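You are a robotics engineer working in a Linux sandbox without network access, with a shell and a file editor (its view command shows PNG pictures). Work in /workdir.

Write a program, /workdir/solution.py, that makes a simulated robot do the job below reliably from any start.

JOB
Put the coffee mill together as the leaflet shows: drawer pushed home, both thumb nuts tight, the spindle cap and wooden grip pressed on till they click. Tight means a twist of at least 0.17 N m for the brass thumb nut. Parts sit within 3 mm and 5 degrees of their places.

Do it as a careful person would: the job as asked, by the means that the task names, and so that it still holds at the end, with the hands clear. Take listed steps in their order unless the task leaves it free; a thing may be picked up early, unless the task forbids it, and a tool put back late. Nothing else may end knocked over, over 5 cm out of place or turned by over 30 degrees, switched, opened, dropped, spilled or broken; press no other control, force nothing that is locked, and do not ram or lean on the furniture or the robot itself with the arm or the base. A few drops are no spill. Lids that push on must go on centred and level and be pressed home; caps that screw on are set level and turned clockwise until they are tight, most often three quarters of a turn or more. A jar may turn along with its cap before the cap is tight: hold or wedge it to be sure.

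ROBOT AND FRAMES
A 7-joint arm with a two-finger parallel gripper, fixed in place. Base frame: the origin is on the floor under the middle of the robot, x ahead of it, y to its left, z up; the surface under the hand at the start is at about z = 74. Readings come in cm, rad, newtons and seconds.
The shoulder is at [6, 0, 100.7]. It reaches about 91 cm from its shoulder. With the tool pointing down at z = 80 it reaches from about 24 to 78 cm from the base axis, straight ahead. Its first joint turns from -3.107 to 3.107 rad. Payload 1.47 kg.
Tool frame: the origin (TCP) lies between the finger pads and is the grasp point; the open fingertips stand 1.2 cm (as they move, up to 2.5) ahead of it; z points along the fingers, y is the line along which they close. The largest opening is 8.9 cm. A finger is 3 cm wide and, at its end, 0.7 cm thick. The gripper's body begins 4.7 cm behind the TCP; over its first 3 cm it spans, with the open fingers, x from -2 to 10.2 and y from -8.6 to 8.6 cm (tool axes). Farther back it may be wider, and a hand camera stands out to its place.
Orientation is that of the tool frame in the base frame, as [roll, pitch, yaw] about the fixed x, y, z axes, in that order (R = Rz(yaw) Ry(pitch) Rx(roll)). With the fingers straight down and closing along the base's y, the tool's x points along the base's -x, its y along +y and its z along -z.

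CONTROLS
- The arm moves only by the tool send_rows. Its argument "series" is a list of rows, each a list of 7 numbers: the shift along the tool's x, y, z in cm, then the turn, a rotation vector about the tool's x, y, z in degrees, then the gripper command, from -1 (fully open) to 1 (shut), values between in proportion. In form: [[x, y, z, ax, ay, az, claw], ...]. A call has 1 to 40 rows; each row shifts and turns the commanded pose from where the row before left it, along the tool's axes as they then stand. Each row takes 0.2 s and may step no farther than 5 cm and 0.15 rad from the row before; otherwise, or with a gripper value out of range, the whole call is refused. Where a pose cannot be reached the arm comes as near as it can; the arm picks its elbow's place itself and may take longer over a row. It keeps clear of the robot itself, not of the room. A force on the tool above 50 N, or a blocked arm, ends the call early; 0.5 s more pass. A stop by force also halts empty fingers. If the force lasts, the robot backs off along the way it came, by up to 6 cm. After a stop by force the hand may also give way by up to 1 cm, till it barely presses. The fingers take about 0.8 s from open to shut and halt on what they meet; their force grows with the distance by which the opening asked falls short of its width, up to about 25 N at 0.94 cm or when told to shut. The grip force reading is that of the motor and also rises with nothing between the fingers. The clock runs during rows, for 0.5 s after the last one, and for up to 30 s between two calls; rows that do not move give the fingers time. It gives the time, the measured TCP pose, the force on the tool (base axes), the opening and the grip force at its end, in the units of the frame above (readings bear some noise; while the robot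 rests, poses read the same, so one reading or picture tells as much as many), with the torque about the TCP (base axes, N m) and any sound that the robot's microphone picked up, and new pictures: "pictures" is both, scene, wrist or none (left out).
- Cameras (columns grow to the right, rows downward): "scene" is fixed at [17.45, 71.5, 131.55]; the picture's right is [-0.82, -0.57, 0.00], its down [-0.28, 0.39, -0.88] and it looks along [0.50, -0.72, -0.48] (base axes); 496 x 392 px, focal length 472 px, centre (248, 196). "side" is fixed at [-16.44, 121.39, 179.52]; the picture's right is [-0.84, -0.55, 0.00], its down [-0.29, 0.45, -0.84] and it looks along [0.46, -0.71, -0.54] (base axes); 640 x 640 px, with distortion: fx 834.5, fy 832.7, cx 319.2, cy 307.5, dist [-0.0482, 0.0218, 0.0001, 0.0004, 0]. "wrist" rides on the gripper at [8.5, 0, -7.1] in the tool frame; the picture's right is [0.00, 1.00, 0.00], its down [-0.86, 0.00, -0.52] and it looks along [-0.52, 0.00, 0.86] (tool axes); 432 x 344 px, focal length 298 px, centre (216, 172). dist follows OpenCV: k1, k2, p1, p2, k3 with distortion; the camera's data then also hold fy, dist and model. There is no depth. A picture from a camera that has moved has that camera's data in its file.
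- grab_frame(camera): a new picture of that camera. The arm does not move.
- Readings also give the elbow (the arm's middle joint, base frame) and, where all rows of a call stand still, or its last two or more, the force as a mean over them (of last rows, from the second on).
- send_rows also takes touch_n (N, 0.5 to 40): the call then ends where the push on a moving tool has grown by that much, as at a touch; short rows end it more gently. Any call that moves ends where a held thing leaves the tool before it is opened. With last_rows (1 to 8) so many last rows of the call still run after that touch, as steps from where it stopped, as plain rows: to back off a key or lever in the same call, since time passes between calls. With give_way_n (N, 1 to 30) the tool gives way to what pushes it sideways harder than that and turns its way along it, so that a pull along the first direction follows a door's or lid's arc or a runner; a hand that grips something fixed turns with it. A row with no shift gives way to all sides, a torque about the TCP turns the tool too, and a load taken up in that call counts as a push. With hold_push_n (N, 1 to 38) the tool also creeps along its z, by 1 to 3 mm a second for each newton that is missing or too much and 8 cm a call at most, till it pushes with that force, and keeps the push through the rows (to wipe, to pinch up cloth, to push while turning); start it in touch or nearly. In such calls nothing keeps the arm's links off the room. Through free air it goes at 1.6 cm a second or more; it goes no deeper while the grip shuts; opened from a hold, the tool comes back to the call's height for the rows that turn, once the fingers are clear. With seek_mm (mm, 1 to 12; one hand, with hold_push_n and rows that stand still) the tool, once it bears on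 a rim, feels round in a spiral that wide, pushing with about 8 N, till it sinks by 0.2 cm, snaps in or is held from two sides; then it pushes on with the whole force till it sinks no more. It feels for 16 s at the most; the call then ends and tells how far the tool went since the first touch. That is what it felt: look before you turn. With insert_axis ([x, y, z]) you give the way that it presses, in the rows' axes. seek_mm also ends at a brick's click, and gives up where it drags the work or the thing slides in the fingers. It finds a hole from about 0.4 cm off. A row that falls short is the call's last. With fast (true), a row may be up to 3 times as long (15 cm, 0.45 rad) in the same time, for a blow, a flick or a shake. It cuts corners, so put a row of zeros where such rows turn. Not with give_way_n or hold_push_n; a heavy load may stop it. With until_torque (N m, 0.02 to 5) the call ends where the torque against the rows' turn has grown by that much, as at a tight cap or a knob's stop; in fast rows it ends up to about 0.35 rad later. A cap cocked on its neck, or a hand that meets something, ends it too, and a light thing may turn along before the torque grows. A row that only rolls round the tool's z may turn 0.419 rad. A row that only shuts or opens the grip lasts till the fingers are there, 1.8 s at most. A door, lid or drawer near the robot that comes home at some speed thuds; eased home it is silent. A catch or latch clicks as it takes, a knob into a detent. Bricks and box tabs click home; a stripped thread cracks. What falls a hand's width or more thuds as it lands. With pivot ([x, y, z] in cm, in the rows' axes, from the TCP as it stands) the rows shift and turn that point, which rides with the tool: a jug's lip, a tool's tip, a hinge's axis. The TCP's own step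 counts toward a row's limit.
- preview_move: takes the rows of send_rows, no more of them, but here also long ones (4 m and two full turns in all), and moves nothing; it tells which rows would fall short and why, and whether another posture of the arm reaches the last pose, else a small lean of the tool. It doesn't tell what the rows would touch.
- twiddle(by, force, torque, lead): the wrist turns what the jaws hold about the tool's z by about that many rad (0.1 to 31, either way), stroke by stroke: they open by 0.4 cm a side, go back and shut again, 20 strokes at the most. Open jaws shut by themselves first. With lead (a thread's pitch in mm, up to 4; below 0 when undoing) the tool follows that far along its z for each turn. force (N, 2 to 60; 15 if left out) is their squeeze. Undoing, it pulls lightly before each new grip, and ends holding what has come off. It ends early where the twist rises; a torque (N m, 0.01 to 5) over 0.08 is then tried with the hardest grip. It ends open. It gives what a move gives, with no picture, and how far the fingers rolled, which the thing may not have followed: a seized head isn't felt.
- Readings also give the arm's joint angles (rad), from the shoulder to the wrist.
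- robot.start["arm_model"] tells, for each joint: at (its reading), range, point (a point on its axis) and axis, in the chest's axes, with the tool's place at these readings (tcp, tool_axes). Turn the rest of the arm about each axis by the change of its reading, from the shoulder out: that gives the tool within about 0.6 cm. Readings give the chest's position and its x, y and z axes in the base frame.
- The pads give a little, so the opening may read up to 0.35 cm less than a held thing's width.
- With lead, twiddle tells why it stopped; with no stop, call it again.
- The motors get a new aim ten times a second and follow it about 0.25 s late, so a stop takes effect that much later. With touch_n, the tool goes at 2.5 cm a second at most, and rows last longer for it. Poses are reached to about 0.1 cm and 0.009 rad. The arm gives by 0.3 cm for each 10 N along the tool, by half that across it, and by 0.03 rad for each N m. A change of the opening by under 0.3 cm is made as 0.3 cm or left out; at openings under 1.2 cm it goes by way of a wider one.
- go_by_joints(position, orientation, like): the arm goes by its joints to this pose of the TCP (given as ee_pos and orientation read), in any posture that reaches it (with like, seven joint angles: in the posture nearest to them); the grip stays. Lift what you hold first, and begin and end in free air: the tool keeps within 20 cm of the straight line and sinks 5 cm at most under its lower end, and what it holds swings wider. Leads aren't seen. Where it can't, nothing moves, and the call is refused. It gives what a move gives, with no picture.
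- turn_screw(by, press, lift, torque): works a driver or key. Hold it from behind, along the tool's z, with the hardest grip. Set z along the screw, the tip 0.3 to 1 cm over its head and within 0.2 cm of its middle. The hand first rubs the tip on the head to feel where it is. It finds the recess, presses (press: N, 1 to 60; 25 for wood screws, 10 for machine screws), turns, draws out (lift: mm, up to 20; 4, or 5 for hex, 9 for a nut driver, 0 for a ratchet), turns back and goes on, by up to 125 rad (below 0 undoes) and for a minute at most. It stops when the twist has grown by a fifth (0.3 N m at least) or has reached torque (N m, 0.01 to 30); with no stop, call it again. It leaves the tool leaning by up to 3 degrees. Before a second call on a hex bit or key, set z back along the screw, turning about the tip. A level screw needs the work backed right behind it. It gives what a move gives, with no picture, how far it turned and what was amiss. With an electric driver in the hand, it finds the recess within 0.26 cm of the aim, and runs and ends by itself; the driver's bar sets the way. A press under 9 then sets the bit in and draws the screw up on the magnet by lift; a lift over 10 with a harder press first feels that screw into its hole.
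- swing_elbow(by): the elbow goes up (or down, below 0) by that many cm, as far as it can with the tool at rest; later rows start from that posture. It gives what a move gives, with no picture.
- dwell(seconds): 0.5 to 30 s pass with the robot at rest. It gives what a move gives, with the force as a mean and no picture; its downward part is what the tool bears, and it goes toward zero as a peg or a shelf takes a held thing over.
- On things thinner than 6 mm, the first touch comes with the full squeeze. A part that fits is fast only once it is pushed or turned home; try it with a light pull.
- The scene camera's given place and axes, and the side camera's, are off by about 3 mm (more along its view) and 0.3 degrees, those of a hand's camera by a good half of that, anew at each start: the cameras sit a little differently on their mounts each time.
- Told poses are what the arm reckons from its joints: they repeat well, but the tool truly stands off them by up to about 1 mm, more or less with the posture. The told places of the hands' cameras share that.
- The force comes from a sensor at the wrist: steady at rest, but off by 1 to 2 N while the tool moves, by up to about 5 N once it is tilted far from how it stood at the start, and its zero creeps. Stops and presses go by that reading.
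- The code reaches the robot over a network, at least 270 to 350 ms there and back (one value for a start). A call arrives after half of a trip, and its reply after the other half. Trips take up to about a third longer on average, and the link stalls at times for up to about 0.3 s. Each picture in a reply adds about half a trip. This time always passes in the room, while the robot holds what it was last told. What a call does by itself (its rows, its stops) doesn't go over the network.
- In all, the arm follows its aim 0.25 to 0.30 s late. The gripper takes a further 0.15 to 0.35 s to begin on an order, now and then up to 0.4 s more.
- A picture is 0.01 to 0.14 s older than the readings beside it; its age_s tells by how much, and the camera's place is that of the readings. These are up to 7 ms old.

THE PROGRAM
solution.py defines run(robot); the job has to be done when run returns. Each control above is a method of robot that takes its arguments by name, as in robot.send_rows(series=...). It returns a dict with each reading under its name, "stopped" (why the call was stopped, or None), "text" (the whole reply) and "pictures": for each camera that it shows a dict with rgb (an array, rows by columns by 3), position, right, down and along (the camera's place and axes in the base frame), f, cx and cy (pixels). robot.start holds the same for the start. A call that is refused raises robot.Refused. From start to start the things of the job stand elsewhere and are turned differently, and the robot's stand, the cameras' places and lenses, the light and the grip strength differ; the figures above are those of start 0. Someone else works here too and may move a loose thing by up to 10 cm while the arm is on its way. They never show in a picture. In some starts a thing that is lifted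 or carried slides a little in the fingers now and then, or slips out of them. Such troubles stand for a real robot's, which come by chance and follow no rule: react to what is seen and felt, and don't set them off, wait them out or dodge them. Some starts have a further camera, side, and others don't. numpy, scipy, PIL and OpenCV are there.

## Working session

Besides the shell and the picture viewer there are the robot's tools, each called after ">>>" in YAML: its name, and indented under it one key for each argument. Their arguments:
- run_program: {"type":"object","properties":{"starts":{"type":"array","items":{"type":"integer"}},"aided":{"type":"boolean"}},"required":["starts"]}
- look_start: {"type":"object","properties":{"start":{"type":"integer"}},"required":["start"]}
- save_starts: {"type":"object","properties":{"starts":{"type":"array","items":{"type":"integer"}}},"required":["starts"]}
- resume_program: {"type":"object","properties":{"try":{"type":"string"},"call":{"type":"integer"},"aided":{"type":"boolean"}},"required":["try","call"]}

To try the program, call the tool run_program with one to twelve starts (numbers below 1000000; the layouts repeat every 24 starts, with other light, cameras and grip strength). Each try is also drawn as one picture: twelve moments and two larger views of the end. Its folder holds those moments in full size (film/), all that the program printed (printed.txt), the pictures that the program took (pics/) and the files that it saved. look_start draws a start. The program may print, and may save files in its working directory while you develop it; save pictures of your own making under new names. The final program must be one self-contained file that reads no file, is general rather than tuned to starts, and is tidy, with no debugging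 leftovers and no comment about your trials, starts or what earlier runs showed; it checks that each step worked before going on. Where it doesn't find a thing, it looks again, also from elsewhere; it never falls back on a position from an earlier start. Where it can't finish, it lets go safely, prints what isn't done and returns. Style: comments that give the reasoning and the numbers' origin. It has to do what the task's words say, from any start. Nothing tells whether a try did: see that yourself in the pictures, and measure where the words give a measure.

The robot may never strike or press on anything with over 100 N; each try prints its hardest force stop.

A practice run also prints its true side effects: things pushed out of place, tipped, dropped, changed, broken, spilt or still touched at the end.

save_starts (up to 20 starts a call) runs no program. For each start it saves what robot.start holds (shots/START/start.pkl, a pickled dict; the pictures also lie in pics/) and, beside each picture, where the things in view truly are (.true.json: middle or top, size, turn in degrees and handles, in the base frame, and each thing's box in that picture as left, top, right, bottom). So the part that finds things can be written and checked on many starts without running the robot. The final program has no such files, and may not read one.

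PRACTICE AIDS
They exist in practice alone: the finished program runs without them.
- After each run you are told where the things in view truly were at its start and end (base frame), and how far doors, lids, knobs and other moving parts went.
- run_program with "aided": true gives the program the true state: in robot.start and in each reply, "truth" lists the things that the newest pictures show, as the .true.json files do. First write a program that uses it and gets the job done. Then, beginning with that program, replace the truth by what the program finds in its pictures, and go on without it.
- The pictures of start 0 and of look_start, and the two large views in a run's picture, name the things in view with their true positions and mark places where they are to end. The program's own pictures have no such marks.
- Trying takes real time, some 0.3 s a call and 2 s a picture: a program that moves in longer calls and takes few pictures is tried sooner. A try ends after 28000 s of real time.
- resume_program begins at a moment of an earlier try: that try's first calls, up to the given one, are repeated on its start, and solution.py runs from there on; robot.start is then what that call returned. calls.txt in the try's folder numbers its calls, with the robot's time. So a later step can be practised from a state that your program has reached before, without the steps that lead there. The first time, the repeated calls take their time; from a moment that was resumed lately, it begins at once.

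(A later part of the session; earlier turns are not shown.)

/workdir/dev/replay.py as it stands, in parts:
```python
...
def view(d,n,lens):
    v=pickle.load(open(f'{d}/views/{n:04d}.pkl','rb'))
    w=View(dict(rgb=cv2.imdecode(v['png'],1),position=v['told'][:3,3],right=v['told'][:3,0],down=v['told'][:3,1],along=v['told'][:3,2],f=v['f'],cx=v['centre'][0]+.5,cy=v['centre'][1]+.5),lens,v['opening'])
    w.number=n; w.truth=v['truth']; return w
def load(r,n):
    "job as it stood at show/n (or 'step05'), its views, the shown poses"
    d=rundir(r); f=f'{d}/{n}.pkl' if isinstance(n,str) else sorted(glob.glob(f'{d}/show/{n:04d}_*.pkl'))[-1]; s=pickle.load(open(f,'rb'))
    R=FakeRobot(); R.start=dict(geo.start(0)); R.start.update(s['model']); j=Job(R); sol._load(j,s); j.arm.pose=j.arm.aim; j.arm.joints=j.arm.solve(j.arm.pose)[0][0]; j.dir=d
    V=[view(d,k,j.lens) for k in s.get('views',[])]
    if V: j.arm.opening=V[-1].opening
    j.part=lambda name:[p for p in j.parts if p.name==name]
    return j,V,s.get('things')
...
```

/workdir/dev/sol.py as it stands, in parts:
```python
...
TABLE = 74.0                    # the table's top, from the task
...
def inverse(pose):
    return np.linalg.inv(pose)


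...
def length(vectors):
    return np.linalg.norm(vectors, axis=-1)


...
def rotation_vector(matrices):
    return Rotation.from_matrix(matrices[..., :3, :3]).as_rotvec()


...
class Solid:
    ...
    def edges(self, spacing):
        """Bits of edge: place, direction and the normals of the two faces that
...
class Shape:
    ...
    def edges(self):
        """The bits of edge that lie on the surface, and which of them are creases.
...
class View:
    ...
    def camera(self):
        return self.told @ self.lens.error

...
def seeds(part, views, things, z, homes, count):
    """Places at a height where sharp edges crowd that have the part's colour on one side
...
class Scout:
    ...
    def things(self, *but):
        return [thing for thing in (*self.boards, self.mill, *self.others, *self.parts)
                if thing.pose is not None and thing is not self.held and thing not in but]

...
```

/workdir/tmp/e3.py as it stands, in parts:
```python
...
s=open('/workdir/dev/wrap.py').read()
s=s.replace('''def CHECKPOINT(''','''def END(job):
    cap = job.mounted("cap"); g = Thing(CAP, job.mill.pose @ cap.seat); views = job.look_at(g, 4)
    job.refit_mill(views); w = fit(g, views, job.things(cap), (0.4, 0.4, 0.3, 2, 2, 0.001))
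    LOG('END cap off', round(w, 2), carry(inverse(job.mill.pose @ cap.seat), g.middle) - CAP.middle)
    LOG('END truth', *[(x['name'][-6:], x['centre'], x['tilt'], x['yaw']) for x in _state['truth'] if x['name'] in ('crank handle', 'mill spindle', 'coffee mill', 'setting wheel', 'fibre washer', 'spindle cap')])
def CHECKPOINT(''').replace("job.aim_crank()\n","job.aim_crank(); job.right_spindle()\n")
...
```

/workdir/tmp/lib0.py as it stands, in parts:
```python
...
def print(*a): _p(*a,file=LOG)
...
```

View /workdir/tmp/b.png

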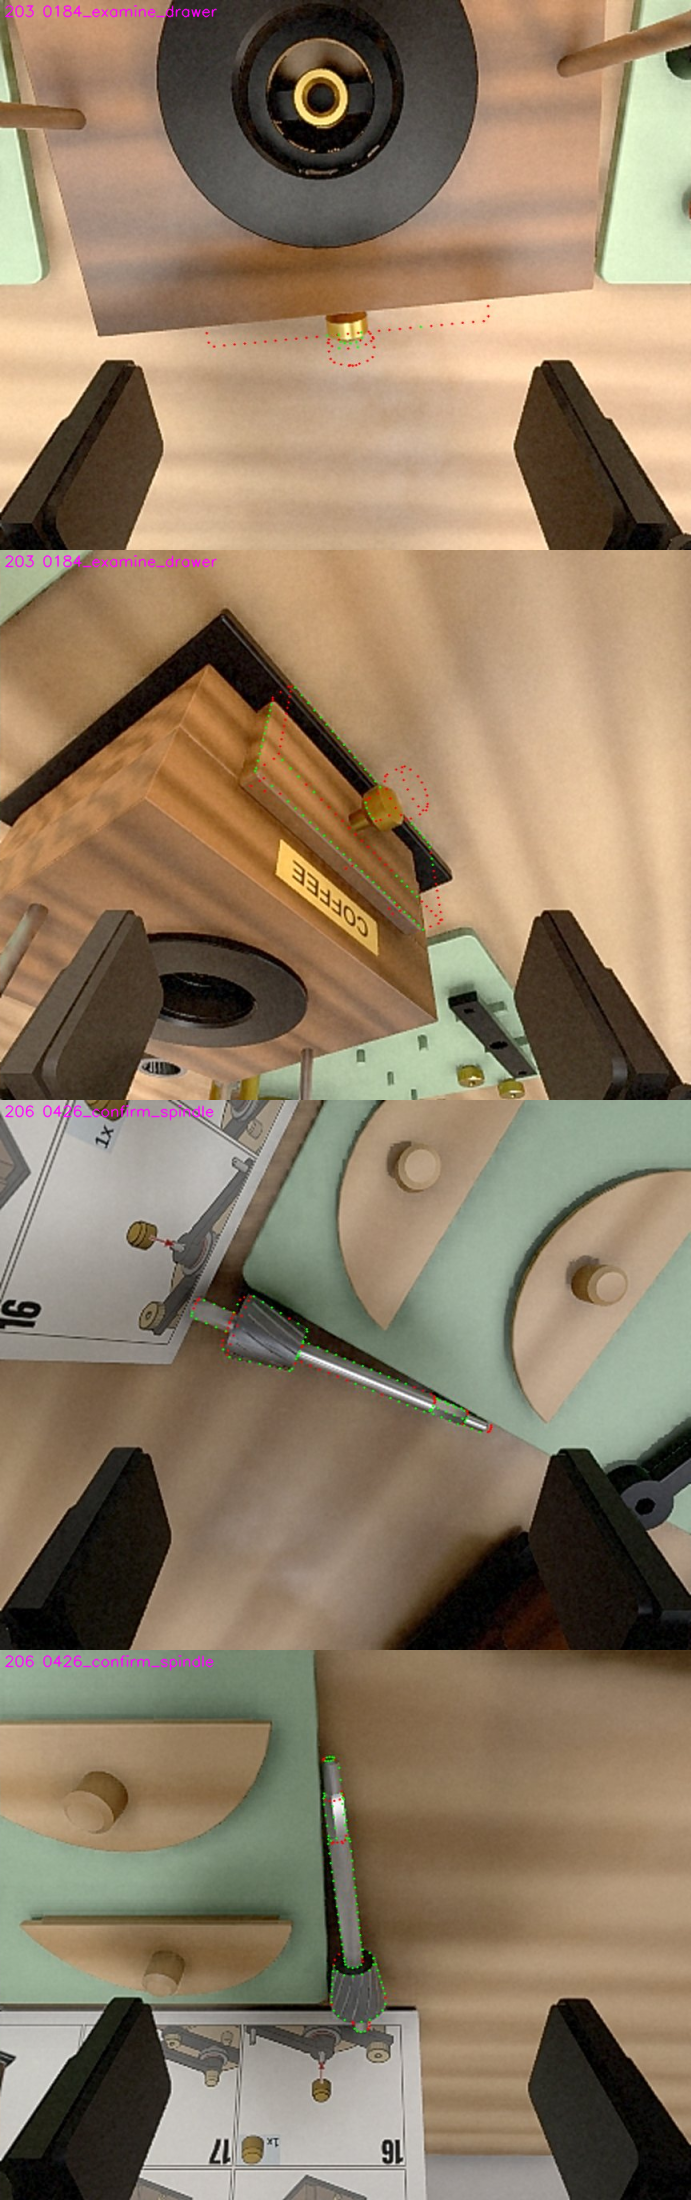

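View /workdir/runs/039_start213/film.png

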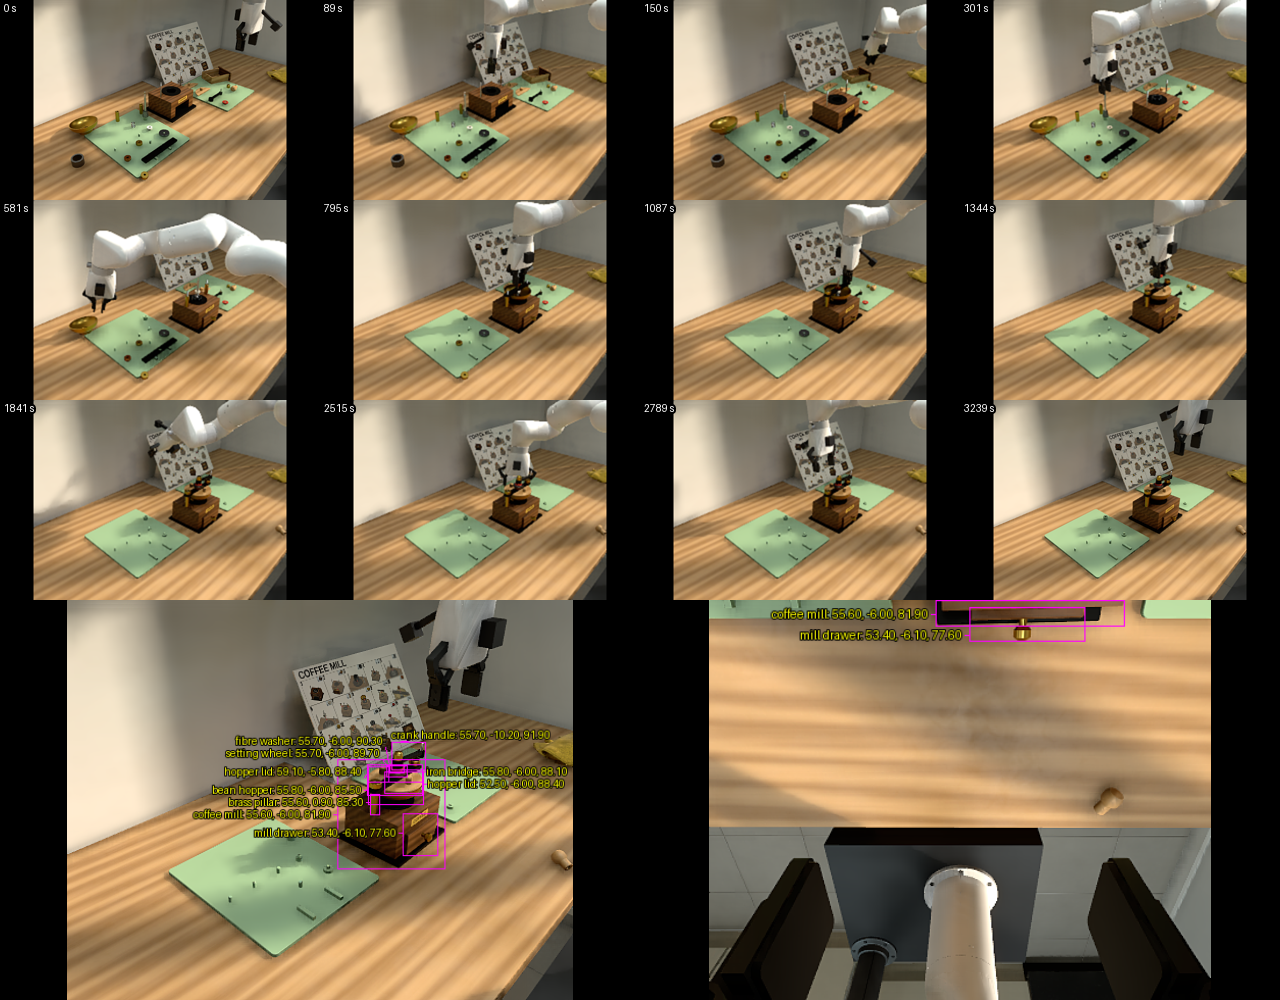

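```bash
cd /workdir; sed -n 1,34p src/e_find.py; sed -n 96,126p src/e_find.py; sed -n 168,301p src/e_find.py
```

```text
# ---------------------------------------------------------------- finding things

# Ranges of View.tint for each kind of surface: lowest and highest of its three numbers.
GREEN = (-0.55, -0.05, -0.7), (-0.25, 0.2, 0.7)
BLACK = (-0.6, -0.1, -9), (0.05, 0.6, -0.85)
STEEL = (-0.6, 0.13, -1.6), (-0.08, 0.6, 1.2)
DULL_STEEL = (-0.6, -0.15, -1.8), (0.0, 0.6, -0.05)   # it mirrors the board or the table
BRASS = (-0.35, -3, -1.8), (0.32, -0.1, 1.2)
PALE_BRASS = (-0.35, -3, -1.8), (0.13, -0.05, 1.2)
BRONZE = (0.12, -1.2, -1.8), (0.5, -0.1, 1.2)
RED = (0.36, -0.1, -1.2), (1.2, 0.5, 1.0)
OAK = (-0.1, -0.18, -1.2), (0.1, 0.18, 0.8)
WOOD = (-0.15, -0.7, -1.6), (0.35, 0.15, 0.7)

GRID = np.stack(np.meshgrid(np.arange(24, 97, 0.5), np.arange(-80, 80, 0.5), indexing="ij"), -1)    # over the table


def within(tints, colour):
    return ((tints > colour[0]) & (tints < colour[1])).all(-1)


def lattice(reach, step, first=X, second=Y):
    """Offsets that fill a disc."""
    line = np.arange(-(reach // step), reach // step + 0.5) * step
    offsets = (line[:, None, None] * first + line[:, None] * second).reshape(-1, 3)
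    return offsets[length(offsets) <= reach + 1e-6]


def tilt_of(pose):
    return float(angle_between(pose[:3, 2], Z))


    return right / np.maximum(seen, 1), seen


def patches(mask, least):
    """The grid points of each patch that covers so many square cm, the largest first."""
    labels, count = ndimage.label(ndimage.binary_opening(mask, iterations=2))
    found = [GRID[labels == number + 1] for number in range(count)]
    return sorted((np.float32(patch) for patch in found if len(patch) / 4 > least), key=len, reverse=True)


def learn_table_tint(lens, views):
    """Most of what the pictures show is the table, whose wood is redder than green and greener than blue."""
    lens.table_tint = np.zeros(3)
    points = np.c_[GRID[::4, ::4].reshape(-1, 2), np.full(GRID[::4, ::4, 0].size, TABLE)]
    tints = np.concatenate([view.tint(view.project(points[view.shows(points)])[0]) for view in views])
    lens.table_tint = np.median(tints[tints[:, 0] - tints[:, 1] > 0.2], 0)


def find_boards(views):
    """The two largest green patches, the left one first."""
    green = patches(colour_share(views, [GREEN], TABLE + BOARD)[0] > 0.3, 300)[:2]
    if len(green) < 2:
        raise Trouble("the two boards with the parts are not in sight")
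    boards = []
    for shape, patch in zip((LEFT_BOARD, RIGHT_BOARD), sorted(green, key=lambda patch: -patch[:, 1].mean())):
        middle, _, yaw = cv2.minAreaRect(patch)
        boards.append(Thing(shape, shift(*middle, TABLE) @ turn(Z, wrap(yaw, 90))))
        fit(boards[-1], nearest_views(views, boards[-1].middle, 9), doubt=STANDING, reaches=(12, 8, 5, 3))
    return boards


    """The pictures that look most nearly at a point."""
    return sorted(views, key=lambda view: angle_between(point - view.camera[:3, 3], view.camera[:3, 2])
                  + 30 * ~view.shows(point))[:count]


def seeds(part, views, things, z, homes, count):
    """Places at a height where sharp edges crowd that have the part's colour on one side
    and belong to none of the things known.  Those near one of its likely homes come first."""
    crowd, seen = np.zeros(GRID.shape[:2]), np.zeros(GRID.shape[:2])
    boards = [thing for thing in things if SLAB in thing.shape.solids]
    for view in views:
        free = view.area_beside(thing for thing in things if thing not in boards and thing.middle[2] > z - 1.2)
        pixels, normals = view.edges
        keep = view.pick(free, pixels) & (within(view.tint(pixels + 2 * normals), part.colour)
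                                                       | within(view.tint(pixels - 2 * normals), part.colour))
        points = view.on_level(pixels[keep], z)
        for board in boards:
            points = points[np.abs(SLAB.distance(carry(inverse(board.pose), points) * [1, 1, 0] + 0.4 * Z) - 0.1) > 0.49]
        crowd += np.histogram2d(*points[:, :2].T, [np.r_[line, 99] - 0.25 for line in (GRID[:, 0, 0], GRID[0, :, 1])],
                                weights=view.project(points)[1] / view.focal)[0]
        seen += view.shows(np.dstack([GRID, np.full(GRID.shape[:2], z)]))
    size = min(part.shape.size, 4.5)
    crowd = ndimage.gaussian_filter(crowd / (seen + 0.5), 1.4 * size)
    peaks = (crowd == ndimage.maximum_filter(crowd, int(3 * size) | 1)) & (crowd > 0.003)
    away = np.min([length(GRID[peaks] - home[:2]) for home in homes], 0)
    return [np.array([*place, z]) for place in GRID[peaks][np.argsort(-crowd[peaks] / (1 + (away / 28) ** 4))[:count]]]


def colour_of(thing, views, others):
    tints = [np.zeros((0, 3))]
    for view in views:
        points = carry(thing.pose, thing.shape.core)
        points = points[view.shows(points)]
        tints.append(view.tint(view.project(points[~hidden(points, view.camera[:3, 3], others)])[0]))
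    tints = np.concatenate(tints)
    return np.median(tints, 0) if len(tints) else np.full(3, 9.0)


def belief(part, pose, views, others):
    """The score of a pose.  It counts for nothing inside something or in mid air, for less if most of it
    is hidden, and for less the more its colour is off; metal mirrors what is round it, so a little is no fault."""
    guess = Thing(part.shape, pose)
    views, skin = nearest_views(views, guess.middle, 5), carry(pose, part.shape.skin)
    near = [other for other in others if length(other.middle - guess.middle) < other.shape.radius + part.shape.radius + 1]
    gap = min([skin[:, 2].min() - TABLE] + [other.distance(skin).min() for other in near])
    shared = sum(np.mean(other.distance(carry(pose, part.shape.core)) < -0.05) for other in near if isinstance(other, Part))
    if abs(gap) > 0.7 or shared > 0.1:
        return 0.0
    tint = colour_of(guess, views, others)
    off = length((tint - np.clip(tint, *part.colour)) / (0.15, 0.15, 0.4))
    found, total = evidence(guess, views, others)
    return found / max(total, 0.5 * evidence(guess, views)[1]) * part.likelihood(pose) * (1 - 0.5 * gap ** 2) * np.exp(-off ** 2)


def best_shift(shape, pose, views, offsets, held=False):
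    scores = np.mean([view.sweep(shape, pose, offsets, held) for view in views], 0)
    return scores.max(), shift(*offsets[scores.argmax()]) @ pose


def first(pair):
    return pair[0]


def guesses(part, seed, views, upright):
    """The poses near a seed that the pictures speak for most."""
    size = part.shape.size
    views, offsets = nearest_views(views, seed, 4), lattice(0.7 + 0.9 * size, 0.2 + 0.025 * size)
    found = []
    for attitude in part.attitudes(upright):
        height = -carry(attitude, part.shape.skin - part.shape.middle)[:, 2].min()
        pose = shift(*seed + (height - 0.9) * Z) @ attitude @ shift(*-part.shape.middle)
        found.append(best_shift(part.shape, pose, views[:2 if size > 4 else 1], offsets))
    best = []
    for _, pose in sorted(found, key=first)[-10:]:
        # One picture leaves the distance open: slide along its line of sight till the others agree.
        sight = unit(carry(pose, part.shape.middle) - views[0].camera[:3, 3])
        worth, pose = best_shift(part.shape, pose, views, np.arange(-2, 2.1, 0.2)[:, None] * sight)
        best.append((worth * part.likelihood(pose), pose))
    return best


def climb(shape, pose, views):
    """Better a guess in steps that are wide enough to get past a neighbouring edge."""
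    cube = 0.2 * np.array(list(itertools.product(range(-3, 4), repeat=3)))
    step = min(12, np.degrees(0.4 / shape.size))
    worth, pose = best_shift(shape, pose, views, cube)
    for _ in range(4):
        middle = carry(pose, shape.middle)
        turned = max((best_shift(shape, turn(axis, sign * step, middle) @ pose, views, cube[length(cube) < 0.45])
                      for axis in (X, Y, Z) for sign in (1, -1)), key=first)
        if turned[0] < worth + 0.005:
            break
        worth, pose = turned
    return pose


def locate(part, views, others, places, upright, fits=6):
    """Search pictures for a part at some places, upright or in all other attitudes.
    Gives the best score and its pose."""
    best = 0.0, None
    for _, pose in sorted((guess for seed in places for guess in guesses(part, seed, views, upright)), key=first)[::-1][:fits]:
        nearest = nearest_views(views, carry(pose, part.shape.middle), 5)
        guess = Thing(part.shape, climb(part.shape, pose, nearest[:4]))
        fit(guess, nearest, others, (1, 1, 0.3, 15, 15, 15), reaches=(4, 2.5, 2, 1.5))
        best = max(best, (belief(part, guess.pose, views, others), guess.pose), key=first)
        if best[0] > 0.75:
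            break
    return best


# True fits score 0.55 to 0.9.  Chance edges get up to 0.4, and a wrong shape on a real thing up to 0.55.
SURE, CLEAR, FAIR = 0.64, 0.55, 0.42


def find_parts(parts, views, things, homes):
    """Give each of these parts its pose, if the pictures show it.  The clear cases
    are settled first, so that a doubtful one can't take the place of another part."""
    things, hopes = list(things), {part: (0.0, None) for part in parts}

    def settle(part, least):
        if hopes[part][0] > least:
            hopes[part] = belief(part, hopes[part][1], views, things), hopes[part][1]
        if hopes[part][0] > least:
            part.pose = hopes.pop(part)[1]
            things.append(part)

    for upright, least in ((True, SURE), (True, SURE - 0.08), (False, SURE)):
        for part in list(hopes):
            count = int(np.clip((28 if upright else 12) / part.shape.size, 3, 14))
            places = seeds(part, views, things, TABLE + 1.5, homes, count)
            hopes[part] = max(hopes[part], locate(part, views, things, places, upright), key=first)
            settle(part, least if part.shape.size > 4 else SURE)    # a long outline seldom fits by chance
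    for part in sorted(hopes, key=lambda part: -hopes[part][0]):
        settle(part, FAIR)
```

```bash
cd /workdir; sed -n 1,241p src/d_view.py
```

```text
# ---------------------------------------------------------------- pictures

class Thing:
    """A shape at a pose; the pose is None while nobody knows where it is."""

    def __init__(self, shape, pose=None):
        self.shape, self.pose = shape, pose

    @property
    def middle(self):
        return carry(self.pose, self.shape.middle)

    def distance(self, points):
        return self.shape.distance(carry(inverse(self.pose), points))


def told_camera(picture):
    pose = shift(*picture["position"])
    pose[:3, :3] = Rotation.from_matrix(
        np.transpose([picture["right"], picture["down"], picture["along"]])).as_matrix()
    return pose


class Lens:
    """Where the wrist camera is told to sit on the hand, by how much it is off,
    and how it renders the table's colour."""

    def __init__(self, picture, tool):
        self.mount = inverse(tool) @ told_camera(picture)
        self.error = np.eye(4)
        self.table_tint = np.zeros(3)


class View:
    """One picture of the wrist camera, with its sharp edges."""

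    BINS = 8                    # edge directions that the coarse search tells apart
    TWIST = 2.5                 # an edge that is 23 degrees askew counts as 2 px away

    def __init__(self, picture, lens, opening):
        self.rgb, self.lens, self.opening = picture["rgb"], lens, opening
        self.told = told_camera(picture)
        self.focal = picture["f"]
        self.centre = np.array([picture["cx"], picture["cy"]]) - 0.5
        self.size = np.array(self.rgb.shape[1::-1])
        self.tool = self.told @ inverse(lens.mount)

    @property
    def camera(self):
        return self.told @ self.lens.error

    def project(self, points):
        """Pixels of points, and their depths."""
        camera = self.camera
        local = (points - camera[:3, 3]) @ camera[:3, :3]
        depth = np.maximum(local[..., 2], 1e-3)
        return self.centre + self.focal * local[..., :2] / depth[..., None], depth

    def across(self, points, directions):
        """For bits of edge: the unit normal in the picture, and by how many
        pixels they move along it for a shift by 1 cm along x, y and z."""
        camera = self.camera
        sight = points - camera[:3, 3]
        plane = np.cross(sight, directions)
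        local = plane @ camera[:3, :2]
        scale = np.maximum(length(local), 1e-9)[..., None]
        return local / scale, plane / scale * self.focal / (sight @ camera[:3, 2])[..., None]

    def framed(self, pixels):
        return ((pixels > 3) & (pixels < self.size - 4)).all(-1)

    @cached_property
    def open_area(self):
        """The pixels that the fingers leave free, less the picture's rim."""
        mask = np.pad(np.ones(self.size[::-1] - 2, np.uint8), 1)
        for finger in fingers(round(self.opening, 1), 0.15).solids:
            corners = np.array([(*c, z) for c in finger.loops[0] for z in finger.heights])
            pixels = self.project(carry(self.tool @ finger.at, corners))[0]
            cv2.fillConvexPoly(mask, cv2.convexHull(np.int32(np.clip(pixels, -9000, 9000))), 0)
        return mask.astype(bool)

    def area_beside(self, things):
        """The open pixels that are well clear of these things."""
        free = self.open_area.astype(np.uint8)
        for thing in things:
            pixels, depth = self.project(carry(thing.pose, thing.shape.skin))
            if depth.max() > 5:
                hull = cv2.convexHull(np.int32(pixels[depth > 5]))
                cv2.polylines(cv2.fillConvexPoly(free, hull, 0), [hull], True, 0, 4)
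        return free.astype(bool)

    def pick(self, image, pixels):
        u, v = np.moveaxis(np.clip(pixels + 0.5, 0, self.size - 1).astype(int), -1, 0)
        return image[v, u]

    def shows(self, points):
        pixels = self.project(points)[0]
        return self.framed(pixels) & self.pick(self.open_area, pixels)

    def on_level(self, pixels, z):
        """The points at a height that pixels show."""
        camera = self.camera
        rays = np.c_[(pixels - self.centre) / self.focal, np.ones(len(pixels))] @ camera[:3, :3].T
        return camera[:3, 3] + rays * (z - camera[2, 3]) / np.minimum(rays[:, 2:], -0.05)

    def tint(self, pixels):
        """Colours as the logarithms of red to green, of blue to green and of the
        brightness, less those of the table: the camera's cast and gain drop out."""
        red, green, blue = np.moveaxis(np.log(self.pick(self.rgb, pixels) + 8.0), -1, 0)
        return np.stack([red - green, blue - green, (red + green + blue) / 3], -1) - self.lens.table_tint

    @cached_property
    def edges(self):
        """Sharp edges to a fraction of a pixel, with their unit normals.  Shadows
        and the table's grain are soft, so they fail the test for a narrow peak."""
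        smooth = cv2.GaussianBlur(self.rgb.astype(np.float32), (0, 0), 0.7)
        dx, dy = (cv2.Scharr(smooth, -1, *order, scale=1 / 32) for order in ((1, 0), (0, 1)))
        xx, xy, yy = ((a * b).mean(2) for a, b in ((dx, dx), (dx, dy), (dy, dy)))
        angle = np.arctan2(2 * xy, xx - yy) / 2
        strength = np.sqrt((xx + yy + np.hypot(xx - yy, 2 * xy)) / 2)
        v, u = np.nonzero(strength > max(2.0, 2.5 * np.median(strength)))
        pixels, peak = np.c_[u, v], strength[v, u]
        normals = np.c_[np.cos(angle[v, u]), np.sin(angle[v, u])]
        far_back, back, front, far_front = (ndimage.map_coordinates(
            strength, (pixels + step * normals).T[::-1], order=1, mode="nearest") for step in (-2.5, -1, 1, 2.5))
        keep = (peak >= back) & (peak > front) & (np.minimum(far_back, far_front) < 0.55 * peak)
        offset = (back - front)[keep] / (2 * (back + front - 2 * peak)[keep])
        return pixels[keep] + offset[:, None] * normals[keep], normals[keep]

    def keyed(self, pixels, normals):
        """Pixels with two more coordinates for the edge's direction, whichever side is dark."""
        x, y = normals.T
        return np.c_[pixels, self.TWIST * (x * x - y * y), self.TWIST * 2 * x * y]

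    @cached_property
    def tree(self):
        return cKDTree(self.keyed(*self.edges))

    def bin_of(self, normals):
        return np.arctan2(normals[..., 1], normals[..., 0]) / np.pi * self.BINS

    @cached_property
    def gaps(self):
        """For each direction, the distance to the next such edge in quarter pixels."""
        pixels, normals = self.edges
        maps = np.ones((self.BINS, *self.size[::-1]), np.uint8)
        for number, plane in enumerate(maps):
            u, v = np.clip(pixels + 0.5, 0, self.size - 1).astype(int)[
                np.abs(wrap(self.bin_of(normals) - number, self.BINS)) < 0.9].T
            plane[v, u] = 0
            plane[:] = np.minimum(4 * cv2.distanceTransform(plane, cv2.DIST_L2, 3), 255)
        return maps

    def outline(self, thing, others=(), held=False):
        """The numbers of a thing's bits of edge that should show in this picture."""
        bits = thing.shape.edges[0]
        numbers = np.nonzero(facing(thing.shape, carry(inverse(thing.pose), self.camera[:3, 3])))[0]
        points = carry(thing.pose, bits[numbers, 0])
        if held:                # it lies between the fingers, not behind them
            others = [*others, Thing(fingers(round(self.opening, 1)), self.tool)]
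        numbers = numbers[self.framed(self.project(points)[0]) if held else self.shows(points)]
        points = carry(thing.pose, bits[numbers, 0] + 0.04 * (bits[numbers, 2] + bits[numbers, 3]))
        return numbers[~hidden(points, self.camera[:3, 3], [thing, *others])]

    def sweep(self, shape, pose, offsets, held=False):
        """A quick and rough score for a shape at a pose, shifted by each of many offsets."""
        camera = self.camera
        bits = shape.edges[0][facing(shape, carry(inverse(pose), camera[:3, 3]))]
        bits = bits[::len(bits) // 80 + 1]
        points = carry(pose, bits[:, 0])
        bins = np.round(self.bin_of(self.across(points, bits[:, 1] @ pose[:3, :3].T)[0])).astype(int) % self.BINS
        local = np.float32(camera[:3, :3].T @ (points - camera[:3, 3]).T)[:, :, None] + np.float32(
            camera[:3, :3].T @ offsets.T)[:, None]
        scale = np.float32(self.focal) / np.maximum(local[2], 1e-3)
        u, v = (np.clip(local[k] * scale + np.float32(self.centre[k] + 0.5), 0, self.size[k] - 1).astype(int)
                for k in (0, 1))
        gaps = self.gaps[bins[:, None], v, u] / (4 * scale)
        shown = self.open_area[v, u] | held & (v > 0) & (v < self.size[1] - 1)
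        return np.where(shown, 1 / (1 + (gaps / 0.18) ** 2), 0.25).mean(0)     # an edge 1.8 mm off counts half

    def overlap(self, points, motion, span):
        """For each of some bits of edge, how many of them fall on the same spot of the same line."""
        pixels, normals = self.project(points)[0], unit(motion @ self.camera[:3, :2])
        across, along = (pixels @ way.T - np.sum(pixels * way, 1) for way in (normals, normals[:, ::-1] * [1, -1]))
        shares = np.exp(-(across / 2) ** 2) * np.maximum(0, 1 - np.abs(along) / (span[:, None] + 1e-6))
        return np.maximum(1, np.sum(shares * (np.abs(normals @ normals.T) > 0.9), 0))

    def match(self, thing, numbers, reach):
        """Pair bits of a thing's edge with the picture's edges.  Gives their places,
        their motion as in `across`, the pixels by which they miss, and their length in pixels."""
        bits = thing.shape.edges[0][numbers]
        points, directions = carry(thing.pose, bits[:, 0]), bits[:, 1] @ thing.pose[:3, :3].T
        pixels = self.project(points)[0]
        normals, motion = self.across(points, directions)
        _, found = self.tree.query(self.keyed(pixels, normals), distance_upper_bound=np.hypot(reach, 2.2))
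        lost = found == self.tree.n
        miss = np.sum((self.edges[0][np.where(lost, 0, found)] - pixels) * normals, 1)
        span = length(self.project(points + thing.shape.spacing * directions)[0] - pixels)
        return points, motion, np.where(lost, 99.0, miss), span


def hidden(points, eye, things):
    """Which points lie behind one of the things."""
    behind = np.zeros(len(points), bool)
    if not len(points):
        return behind
    middle = points.mean(0)
    spread, sight = length(points - middle).max(), eye - middle

    def in_line(centre, radius):
        along = np.clip((centre - middle) @ sight / (sight @ sight), 0, 1)
        return length(middle + along * sight - centre) < radius + spread * (1 - along) + 0.5

    for thing in things:
        if in_line(thing.middle, thing.shape.radius):
            back = inverse(thing.pose)
            for solid in thing.shape.solids:
                if in_line(carry(thing.pose, solid.middle), solid.radius):
                    behind |= solid.blocks(carry(back, points), carry(back, eye))
    return behind


def facing(shape, eye):
    """Which bits of edge show toward an eye: creases with a face turned to it
    (both faces, in a hollow), and the outlines of round faces."""
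    bits, sharp, hollow = shape.edges
    first, second = (np.einsum("nk,...nk->...n", bits[:, face], eye[..., None, :] - bits[:, 0]) > 0 for face in (2, 3))
    return np.where(sharp, first | second, (first != second) & ~hollow)


def weights(miss, span, reach):
    """Tukey's weights; each 4 px of edge count as one reading that is good to half a pixel."""
    return np.clip(1 - (miss / reach) ** 2, 0, 1) ** 2 * span


LOOSE = (3, 3, 3, 60, 60, 60)   # how far a pose may be off: cm along x, y, z and degrees round them
STANDING = (3, 3, 0.001, 0.001, 0.001, 60)
```

```bash
cd /workdir; export OMP_NUM_THREADS=1 OPENBLAS_NUM_THREADS=1
cat > tmp/t6.py <<'E'
import sys,time,re,os; sys.path.insert(0,'/workdir/dev')
from replay import *
j,V,T=load('039_start213',903); g=j.part('grip')[0]; g.pose=None
nums=sorted(int(os.path.basename(f)[:4]) for f in glob.glob(j.dir+'/views/*.pkl'))
new=[view(j.dir,n,j.lens) for n in nums if 903<n<=949]; old=[view(j.dir,n,j.lens) for n in nums[:21]]
print(len(new),[v.number for v in new],[v.number for v in old])
for a in new[:6]:
    b=min(old,key=lambda b:length(b.camera[:3,3]-a.camera[:3,3])); print(a.number,b.number,a.camera[:3,3]-b.camera[:3,3],np.degrees(rotation_vector(inverse(a.camera)@b.camera)))
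homes=[t.middle for t in (*j.boards,j.mill)]
S=seeds(g,new,j.things(),TABLE+1.5,homes,200); print(len(S),[(i,s[:2]) for i,s in enumerate(S) if s[0]<36])
ims=[]
for a in new[:5]:
    im=a.rgb[...,::-1].copy()
    for u,v in a.edges[0]: im[int(v+.5),int(u+.5)]=(0,0,255)
    ims.append(im)
ims.append(np.zeros_like(ims[0]))
cv2.imwrite('tmp/a.png',np.vstack([np.hstack(ims[:3]),np.hstack(ims[3:])]))
E
python tmp/t6.py
```

```text
21 [907, 909, 911, 913, 915, 917, 919, 921, 923, 925, 927, 930, 933, 935, 937, 939, 941, 943, 945, 947, 949] [3, 5, 7, 9, 11, 13, 15, 17, 19, 21, 23, 26, 29, 32, 34, 36, 38, 40, 42, 44, 46]
907 3 [-0.09  0.01 -0.01] [-0.13 -0.01 -0.07]
909 5 [-0.    0.05  0.01] [-0.08 -0.18  0.08]
911 7 [ 0.04 -0.16 -0.03] [ 0.3   0.22 -0.35]
913 9 [-0.06 -0.1  -0.04] [-0.21  0.2   0.38]
915 11 [ 0.02 -0.13 -0.02] [-0.17  0.15 -0.14]
917 13 [ 0.07 -0.12 -0.02] [ 0.23  0.05 -0.2 ]
114 [(20, array([ 35., -32.])), (23, array([ 35. , -40.5])), (28, array([ 25., -21.])), (30, array([31. , 20.5])), (34, array([31. , 14.5])), (40, array([31.5,  7. ])), (45, array([27.,  0.])), (46, array([31.5, 29.5])), (56, array([27., 19.])), (60, array([ 25., -12.])), (65, array([26., 11.])), (67, array([ 33., -17.])), (78, array([ 24., -38.])), (83, array([35.5, 53. ])), (86, array([ 24., -43.])), (89, array([ 35.5, -61. ])), (92, array([ 34.5, -57. ])), (95, array([31.5, 45. ])), (96, array([ 29. , -54.5])), (99, array([32.5, 50.5])), (103, array([24., 32.])), (109, array([ 28.5, -62. ])), (110, array([ 26., -66.])), (111, array([25.5, 51.5])), (113, array([34. , 72.5]))]
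peak MB 143
```

View /workdir/tmp/a.png

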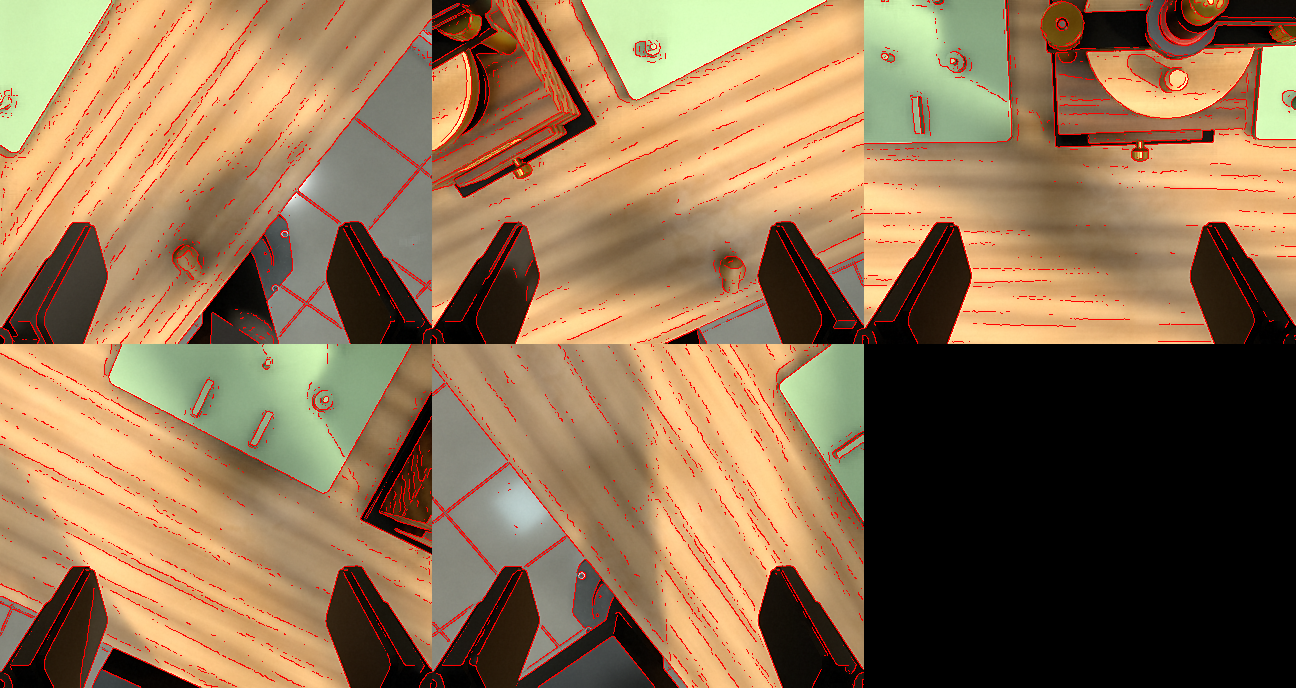

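```bash
cd /workdir; wc -l src/*; cat src/a_base.py src/b_arm.py
```

```text
    90 src/a_base.py
   146 src/b_arm.py
   243 src/c_shapes.py
   309 src/d_view.py
   301 src/e_find.py
   242 src/f_plan.py
    85 src/g_parts.py
   260 src/h_scout.py
   322 src/i_handle.py
   426 src/j_job.py
  2424 total
"""Put the coffee mill together as its leaflet shows.

Every thing of the job has a small solid model.  The wrist camera's sharp edges
are fitted to these models, which tells where a part lies, how it sits in the
fingers and whether it has gone home; the same models keep the hand clear of
the other things.  Lengths are in cm, angles in degrees, joint angles in rad,
and a pose is a 4 x 4 matrix in the robot's base frame.
"""
import itertools
from collections import namedtuple
from functools import cached_property, lru_cache

import cv2
import numpy as np
from scipy import ndimage
from scipy.spatial import cKDTree
from scipy.spatial.transform import Rotation

cv2.setNumThreads(1)

TABLE = 74.0                    # the table's top, from the task
X, Y, Z = np.eye(3)


# ---------------------------------------------------------------- poses

def shift(x=0.0, y=0.0, z=0.0):
    pose = np.eye(4)
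    pose[:3, 3] = x, y, z
    return pose


def turn(axis, degrees, about=(0, 0, 0)):
    """A turn round an axis that runs through the point `about`."""
    pose = np.eye(4)
    pose[:3, :3] = cv2.Rodrigues(unit(axis) * np.radians(degrees))[0]
    pose[:3, 3] = about - pose[:3, :3] @ about
    return pose


def nudge(step, about=(0, 0, 0)):
    """Six numbers as a pose: a shift, and a rotation vector (rad) at `about`."""
    pose = np.eye(4)
    pose[:3, :3] = cv2.Rodrigues(np.array(step[3:6], float))[0]
    pose[:3, 3] = step[:3] + about - pose[:3, :3] @ about
    return pose


def inverse(pose):
    return np.linalg.inv(pose)


def carry(pose, points):
    """Points in a pose's frame, given in the frame that the pose stands in."""
    return np.asarray(points, float) @ pose[:3, :3].T + pose[:3, 3]


def length(vectors):
    return np.linalg.norm(vectors, axis=-1)


def unit(vectors):
    vectors = np.asarray(vectors, float)
    return vectors / np.maximum(length(vectors), 1e-12)[..., None]


def rotation_vector(matrices):
    return Rotation.from_matrix(matrices[..., :3, :3]).as_rotvec()


def angle_between(a, b):
    return np.degrees(np.arccos(np.clip(np.sum(unit(a) * unit(b), -1), -1, 1)))


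def heading(vector):
    return float(np.degrees(np.arctan2(vector[1], vector[0])))


def wrap(degrees, period=360.0):
    return (degrees + period / 2) % period - period / 2


def hand_down(yaw=0.0, pitch=0.0):
    """Fingers down, the camera on the side that `yaw` points to; a pitch
    swings the fingertips toward that side."""
    return turn(Z, yaw) @ turn(Y, -pitch) @ np.diag([1.0, -1, -1, 1])


class Trouble(Exception):
    """A step did not go as planned; the message says what was seen or felt."""


# ---------------------------------------------------------------- the arm

WIDEST = 8.89                   # the fingers' largest opening


def finger_reach(opening):
    """How far the fingertips stand ahead of the TCP.  They swing on links, so
    this changes with the opening; measured by touching the table."""
    return float(np.interp(opening, [0, 1.1, 2.2, 3.6, 5.3, 7.07, WIDEST],
                           [2.47, 2.54, 2.57, 2.45, 2.25, 1.87, 1.25]))


class Arm:
    """The robot's controls in terms of poses, and the arm's kinematics."""

    def __init__(self, robot):
        self.robot = robot
        model = {key: np.array(value, float)
                 for key, value in robot.start["arm_model"].items()}
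        chest = shift(*robot.start["chest position"])
        chest[:3, :3] = np.transpose(robot.start["chest axes"])
        self.zero, self.limits = model["at"], model["range"]
        self.pivots = carry(chest, model["point"])
        self.axes = unit(model["axis"] @ chest[:3, :3].T)
        tool = shift(*model["tcp"])
        tool[:3, :3] = Rotation.from_matrix(model["tool_axes"].T).as_matrix()
        self.tool = chest @ tool
        self.shoulder = self.pivots[1]
        self.claw, self.clicked = -1.0, False
        self.read(robot.start)
        self.aim = self.pose

    def read(self, reply):
        self.pose = shift(*reply["ee_pos"])
        self.pose[:3, :3] = Rotation.from_euler("xyz", reply["orientation"]).as_matrix()
        self.joints = np.array(reply["joint angles"], float)
        self.opening = reply["opening"]
        self.force = np.array(reply["contact_force"], float)  #D
        self.twist = reply["moment"][2]
        self.stopped = reply["stopped"] or ""
        self.text = reply["text"]
        for line in self.text.splitlines():
            if line.startswith("heard") and ("snap" in line or "pop" in line):
                self.clicked = line.rfind("snap") > line.rfind("pop")   # a push fit pops as it comes off

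    def call(self, control, **arguments):
        try:
            self.read(getattr(self.robot, control)(**arguments))
        except self.robot.Refused as refusal:
            raise Trouble(f"{control} was refused: {refusal}") from None

    def forward(self, joints):
        """Tool poses, and each joint's pivot and axis, for rows of joint angles."""
        joints = np.atleast_2d(joints)
        link = np.tile(np.eye(4), (len(joints), 1, 1))
        pivots, axes = [], []
        for pivot, axis, angle in zip(self.pivots, self.axes, (joints - self.zero).T):
            pivots.append(link[:, :3, :3] @ pivot + link[:, :3, 3])
            axes.append(link[:, :3, :3] @ axis)
            step = np.tile(np.eye(4), (len(joints), 1, 1))
            step[:, :3, :3] = Rotation.from_rotvec(np.outer(angle, axis)).as_matrix()
            step[:, :3, 3] = pivot - step[:, :3, :3] @ pivot
            link = link @ step
        return link @ self.tool, np.stack(pivots, 1), np.stack(axes, 1)

    def solve(self, poses):
        """Joint angles for tool poses, and which of them can be reached.  The
        third joint stays at zero, which keeps the elbow up, away from the table."""
        poses = np.reshape(poses, (-1, 4, 4))
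        wrist = poses[:, :3, 3] - 22 * poses[:, :3, 2] - self.shoulder
        joints = np.tile([0, 0.2, 0, 1.3, 0, 1.1, 0], (len(poses), 1))
        joints[:, 0] = np.arctan2(wrist[:, 1], wrist[:, 0])
        rest = np.swapaxes(self.forward(joints)[0], 1, 2)[:, :3, :3] @ poses[:, :3, :3]
        joints[:, 6] = np.arctan2(rest[:, 1, 0] - rest[:, 0, 1], rest[:, 0, 0] + rest[:, 1, 1])
        todo = np.arange(len(poses))
        for _ in range(40):     # damped least squares; 30 cm weigh as much as 1 rad
            now, pivots, axes = self.forward(joints[todo])
            miss = np.c_[(poses[todo, :3, 3] - now[:, :3, 3]) / 30, rotation_vector(
                poses[todo, :3, :3] @ np.swapaxes(now[:, :3, :3], 1, 2))]
            slope = np.concatenate([np.cross(axes, now[:, None, :3, 3] - pivots) / 30, axes], 2)
            slope[:, 2] = 0
            step = (slope @ np.linalg.solve(np.swapaxes(slope, 1, 2) @ slope + 1e-3 * np.eye(6),
                                            miss[..., None]))[..., 0]
            joints[todo] += step / np.maximum(1, np.abs(step).max(1) / 0.4)[:, None]
            todo = todo[length(miss) > 5e-4]
            if not len(todo):
                break
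        joints[:, 6] = wrap(joints[:, 6], 2 * np.pi)
        reached = ((joints > self.limits[:, 0] + 0.06) & (joints < self.limits[:, 1] - 0.06)).all(1)
        reached &= (joints[:, 3] > 0.62) & (joints[:, 3] < 2.9)     # the elbow is straight at 0.4
        reached &= np.abs(joints[:, 4]) < 1.9                       # the wrist is not flipped over
        reached[todo] = False
        return joints, reached

    def jump(self, goal, halvings=3):
        """Go through free air, straight in the joints.  Tool and load have to keep near a
        straight line, so a swing of over 0.8 rad is split, and so is one that is refused."""
        count = int(np.abs(goal - self.joints)[:6].max() / 0.8) + 1
        for joints in np.linspace(self.joints, goal, count + 1)[1:]:
            pose = self.forward(joints)[0][0]
            try:
                self.call("go_by_joints", position=pose[:3, 3].tolist(), like=joints.tolist(),
                          orientation=Rotation.from_matrix(pose[:3, :3]).as_euler("xyz").tolist())
            except Trouble:
                if not halvings:
                    raise
                if self.jump((self.joints + joints) / 2, halvings - 1):
                    self.jump(joints, halvings - 1)
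            self.aim = self.pose
            self.asked = pose  #D
            if self.stopped:
                return False
        return True

    def rows(self, start, goal, step, degrees):
        """Rows for a straight move, in even steps no longer than those given."""
        way = goal[:3, 3] - start[:3, 3]
        spin = rotation_vector(start[:3, :3].T @ goal[:3, :3])
        count = int(max(1, np.ceil(length(way) / step), np.ceil(np.degrees(length(spin)) / degrees)))
        frames = start[:3, :3] @ Rotation.from_rotvec(np.outer(range(count), spin / count)).as_matrix()
        return [[*(way / count @ frame), *np.degrees(spin / count), self.claw] for frame in frames]

    def send(self, rows, **options):
        self.call("send_rows", series=np.array(rows, float).tolist(), **options)

    def glide(self, *goals, step=3.0, degrees=7.0, **options):
        """Move straight through poses, with one step length for all or one for each.  Rows add up
        from the commanded pose, not the measured one, so that is tracked in `aim`.  True if not stopped."""
        start = self.aim
        rows = [row for leg in zip((start,) + goals, goals, np.broadcast_to(step, len(goals)))
                for row in self.rows(*leg, degrees)]
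        for first in range(0, len(rows), 40):
            self.send(rows[first:first + 40], **options)
            if self.stopped or "out of reach" in self.text:
                self.aim = self.pose
                return False
        LOG("   glide", len(rows), "miss", self.pose[:3, 3] - goals[-1][:3, 3], np.degrees(rotation_vector(inverse(goals[-1]) @ self.pose)), *(["after jump", start[:3, 3] - self.asked[:3, 3]] if getattr(self, "asked", None) is not None else [])); self.asked = None  #D
        self.aim = self.pose if "hold_push_n" in options else goals[-1]
        return True

    def grip(self, opening):
        """Bring the fingers to an opening; 0 is the full squeeze."""
        self.claw = float(np.clip(1 - 2 * opening / WIDEST, -1, 1))
        self.send([[0, 0, 0, 0, 0, 0, self.claw]])
```

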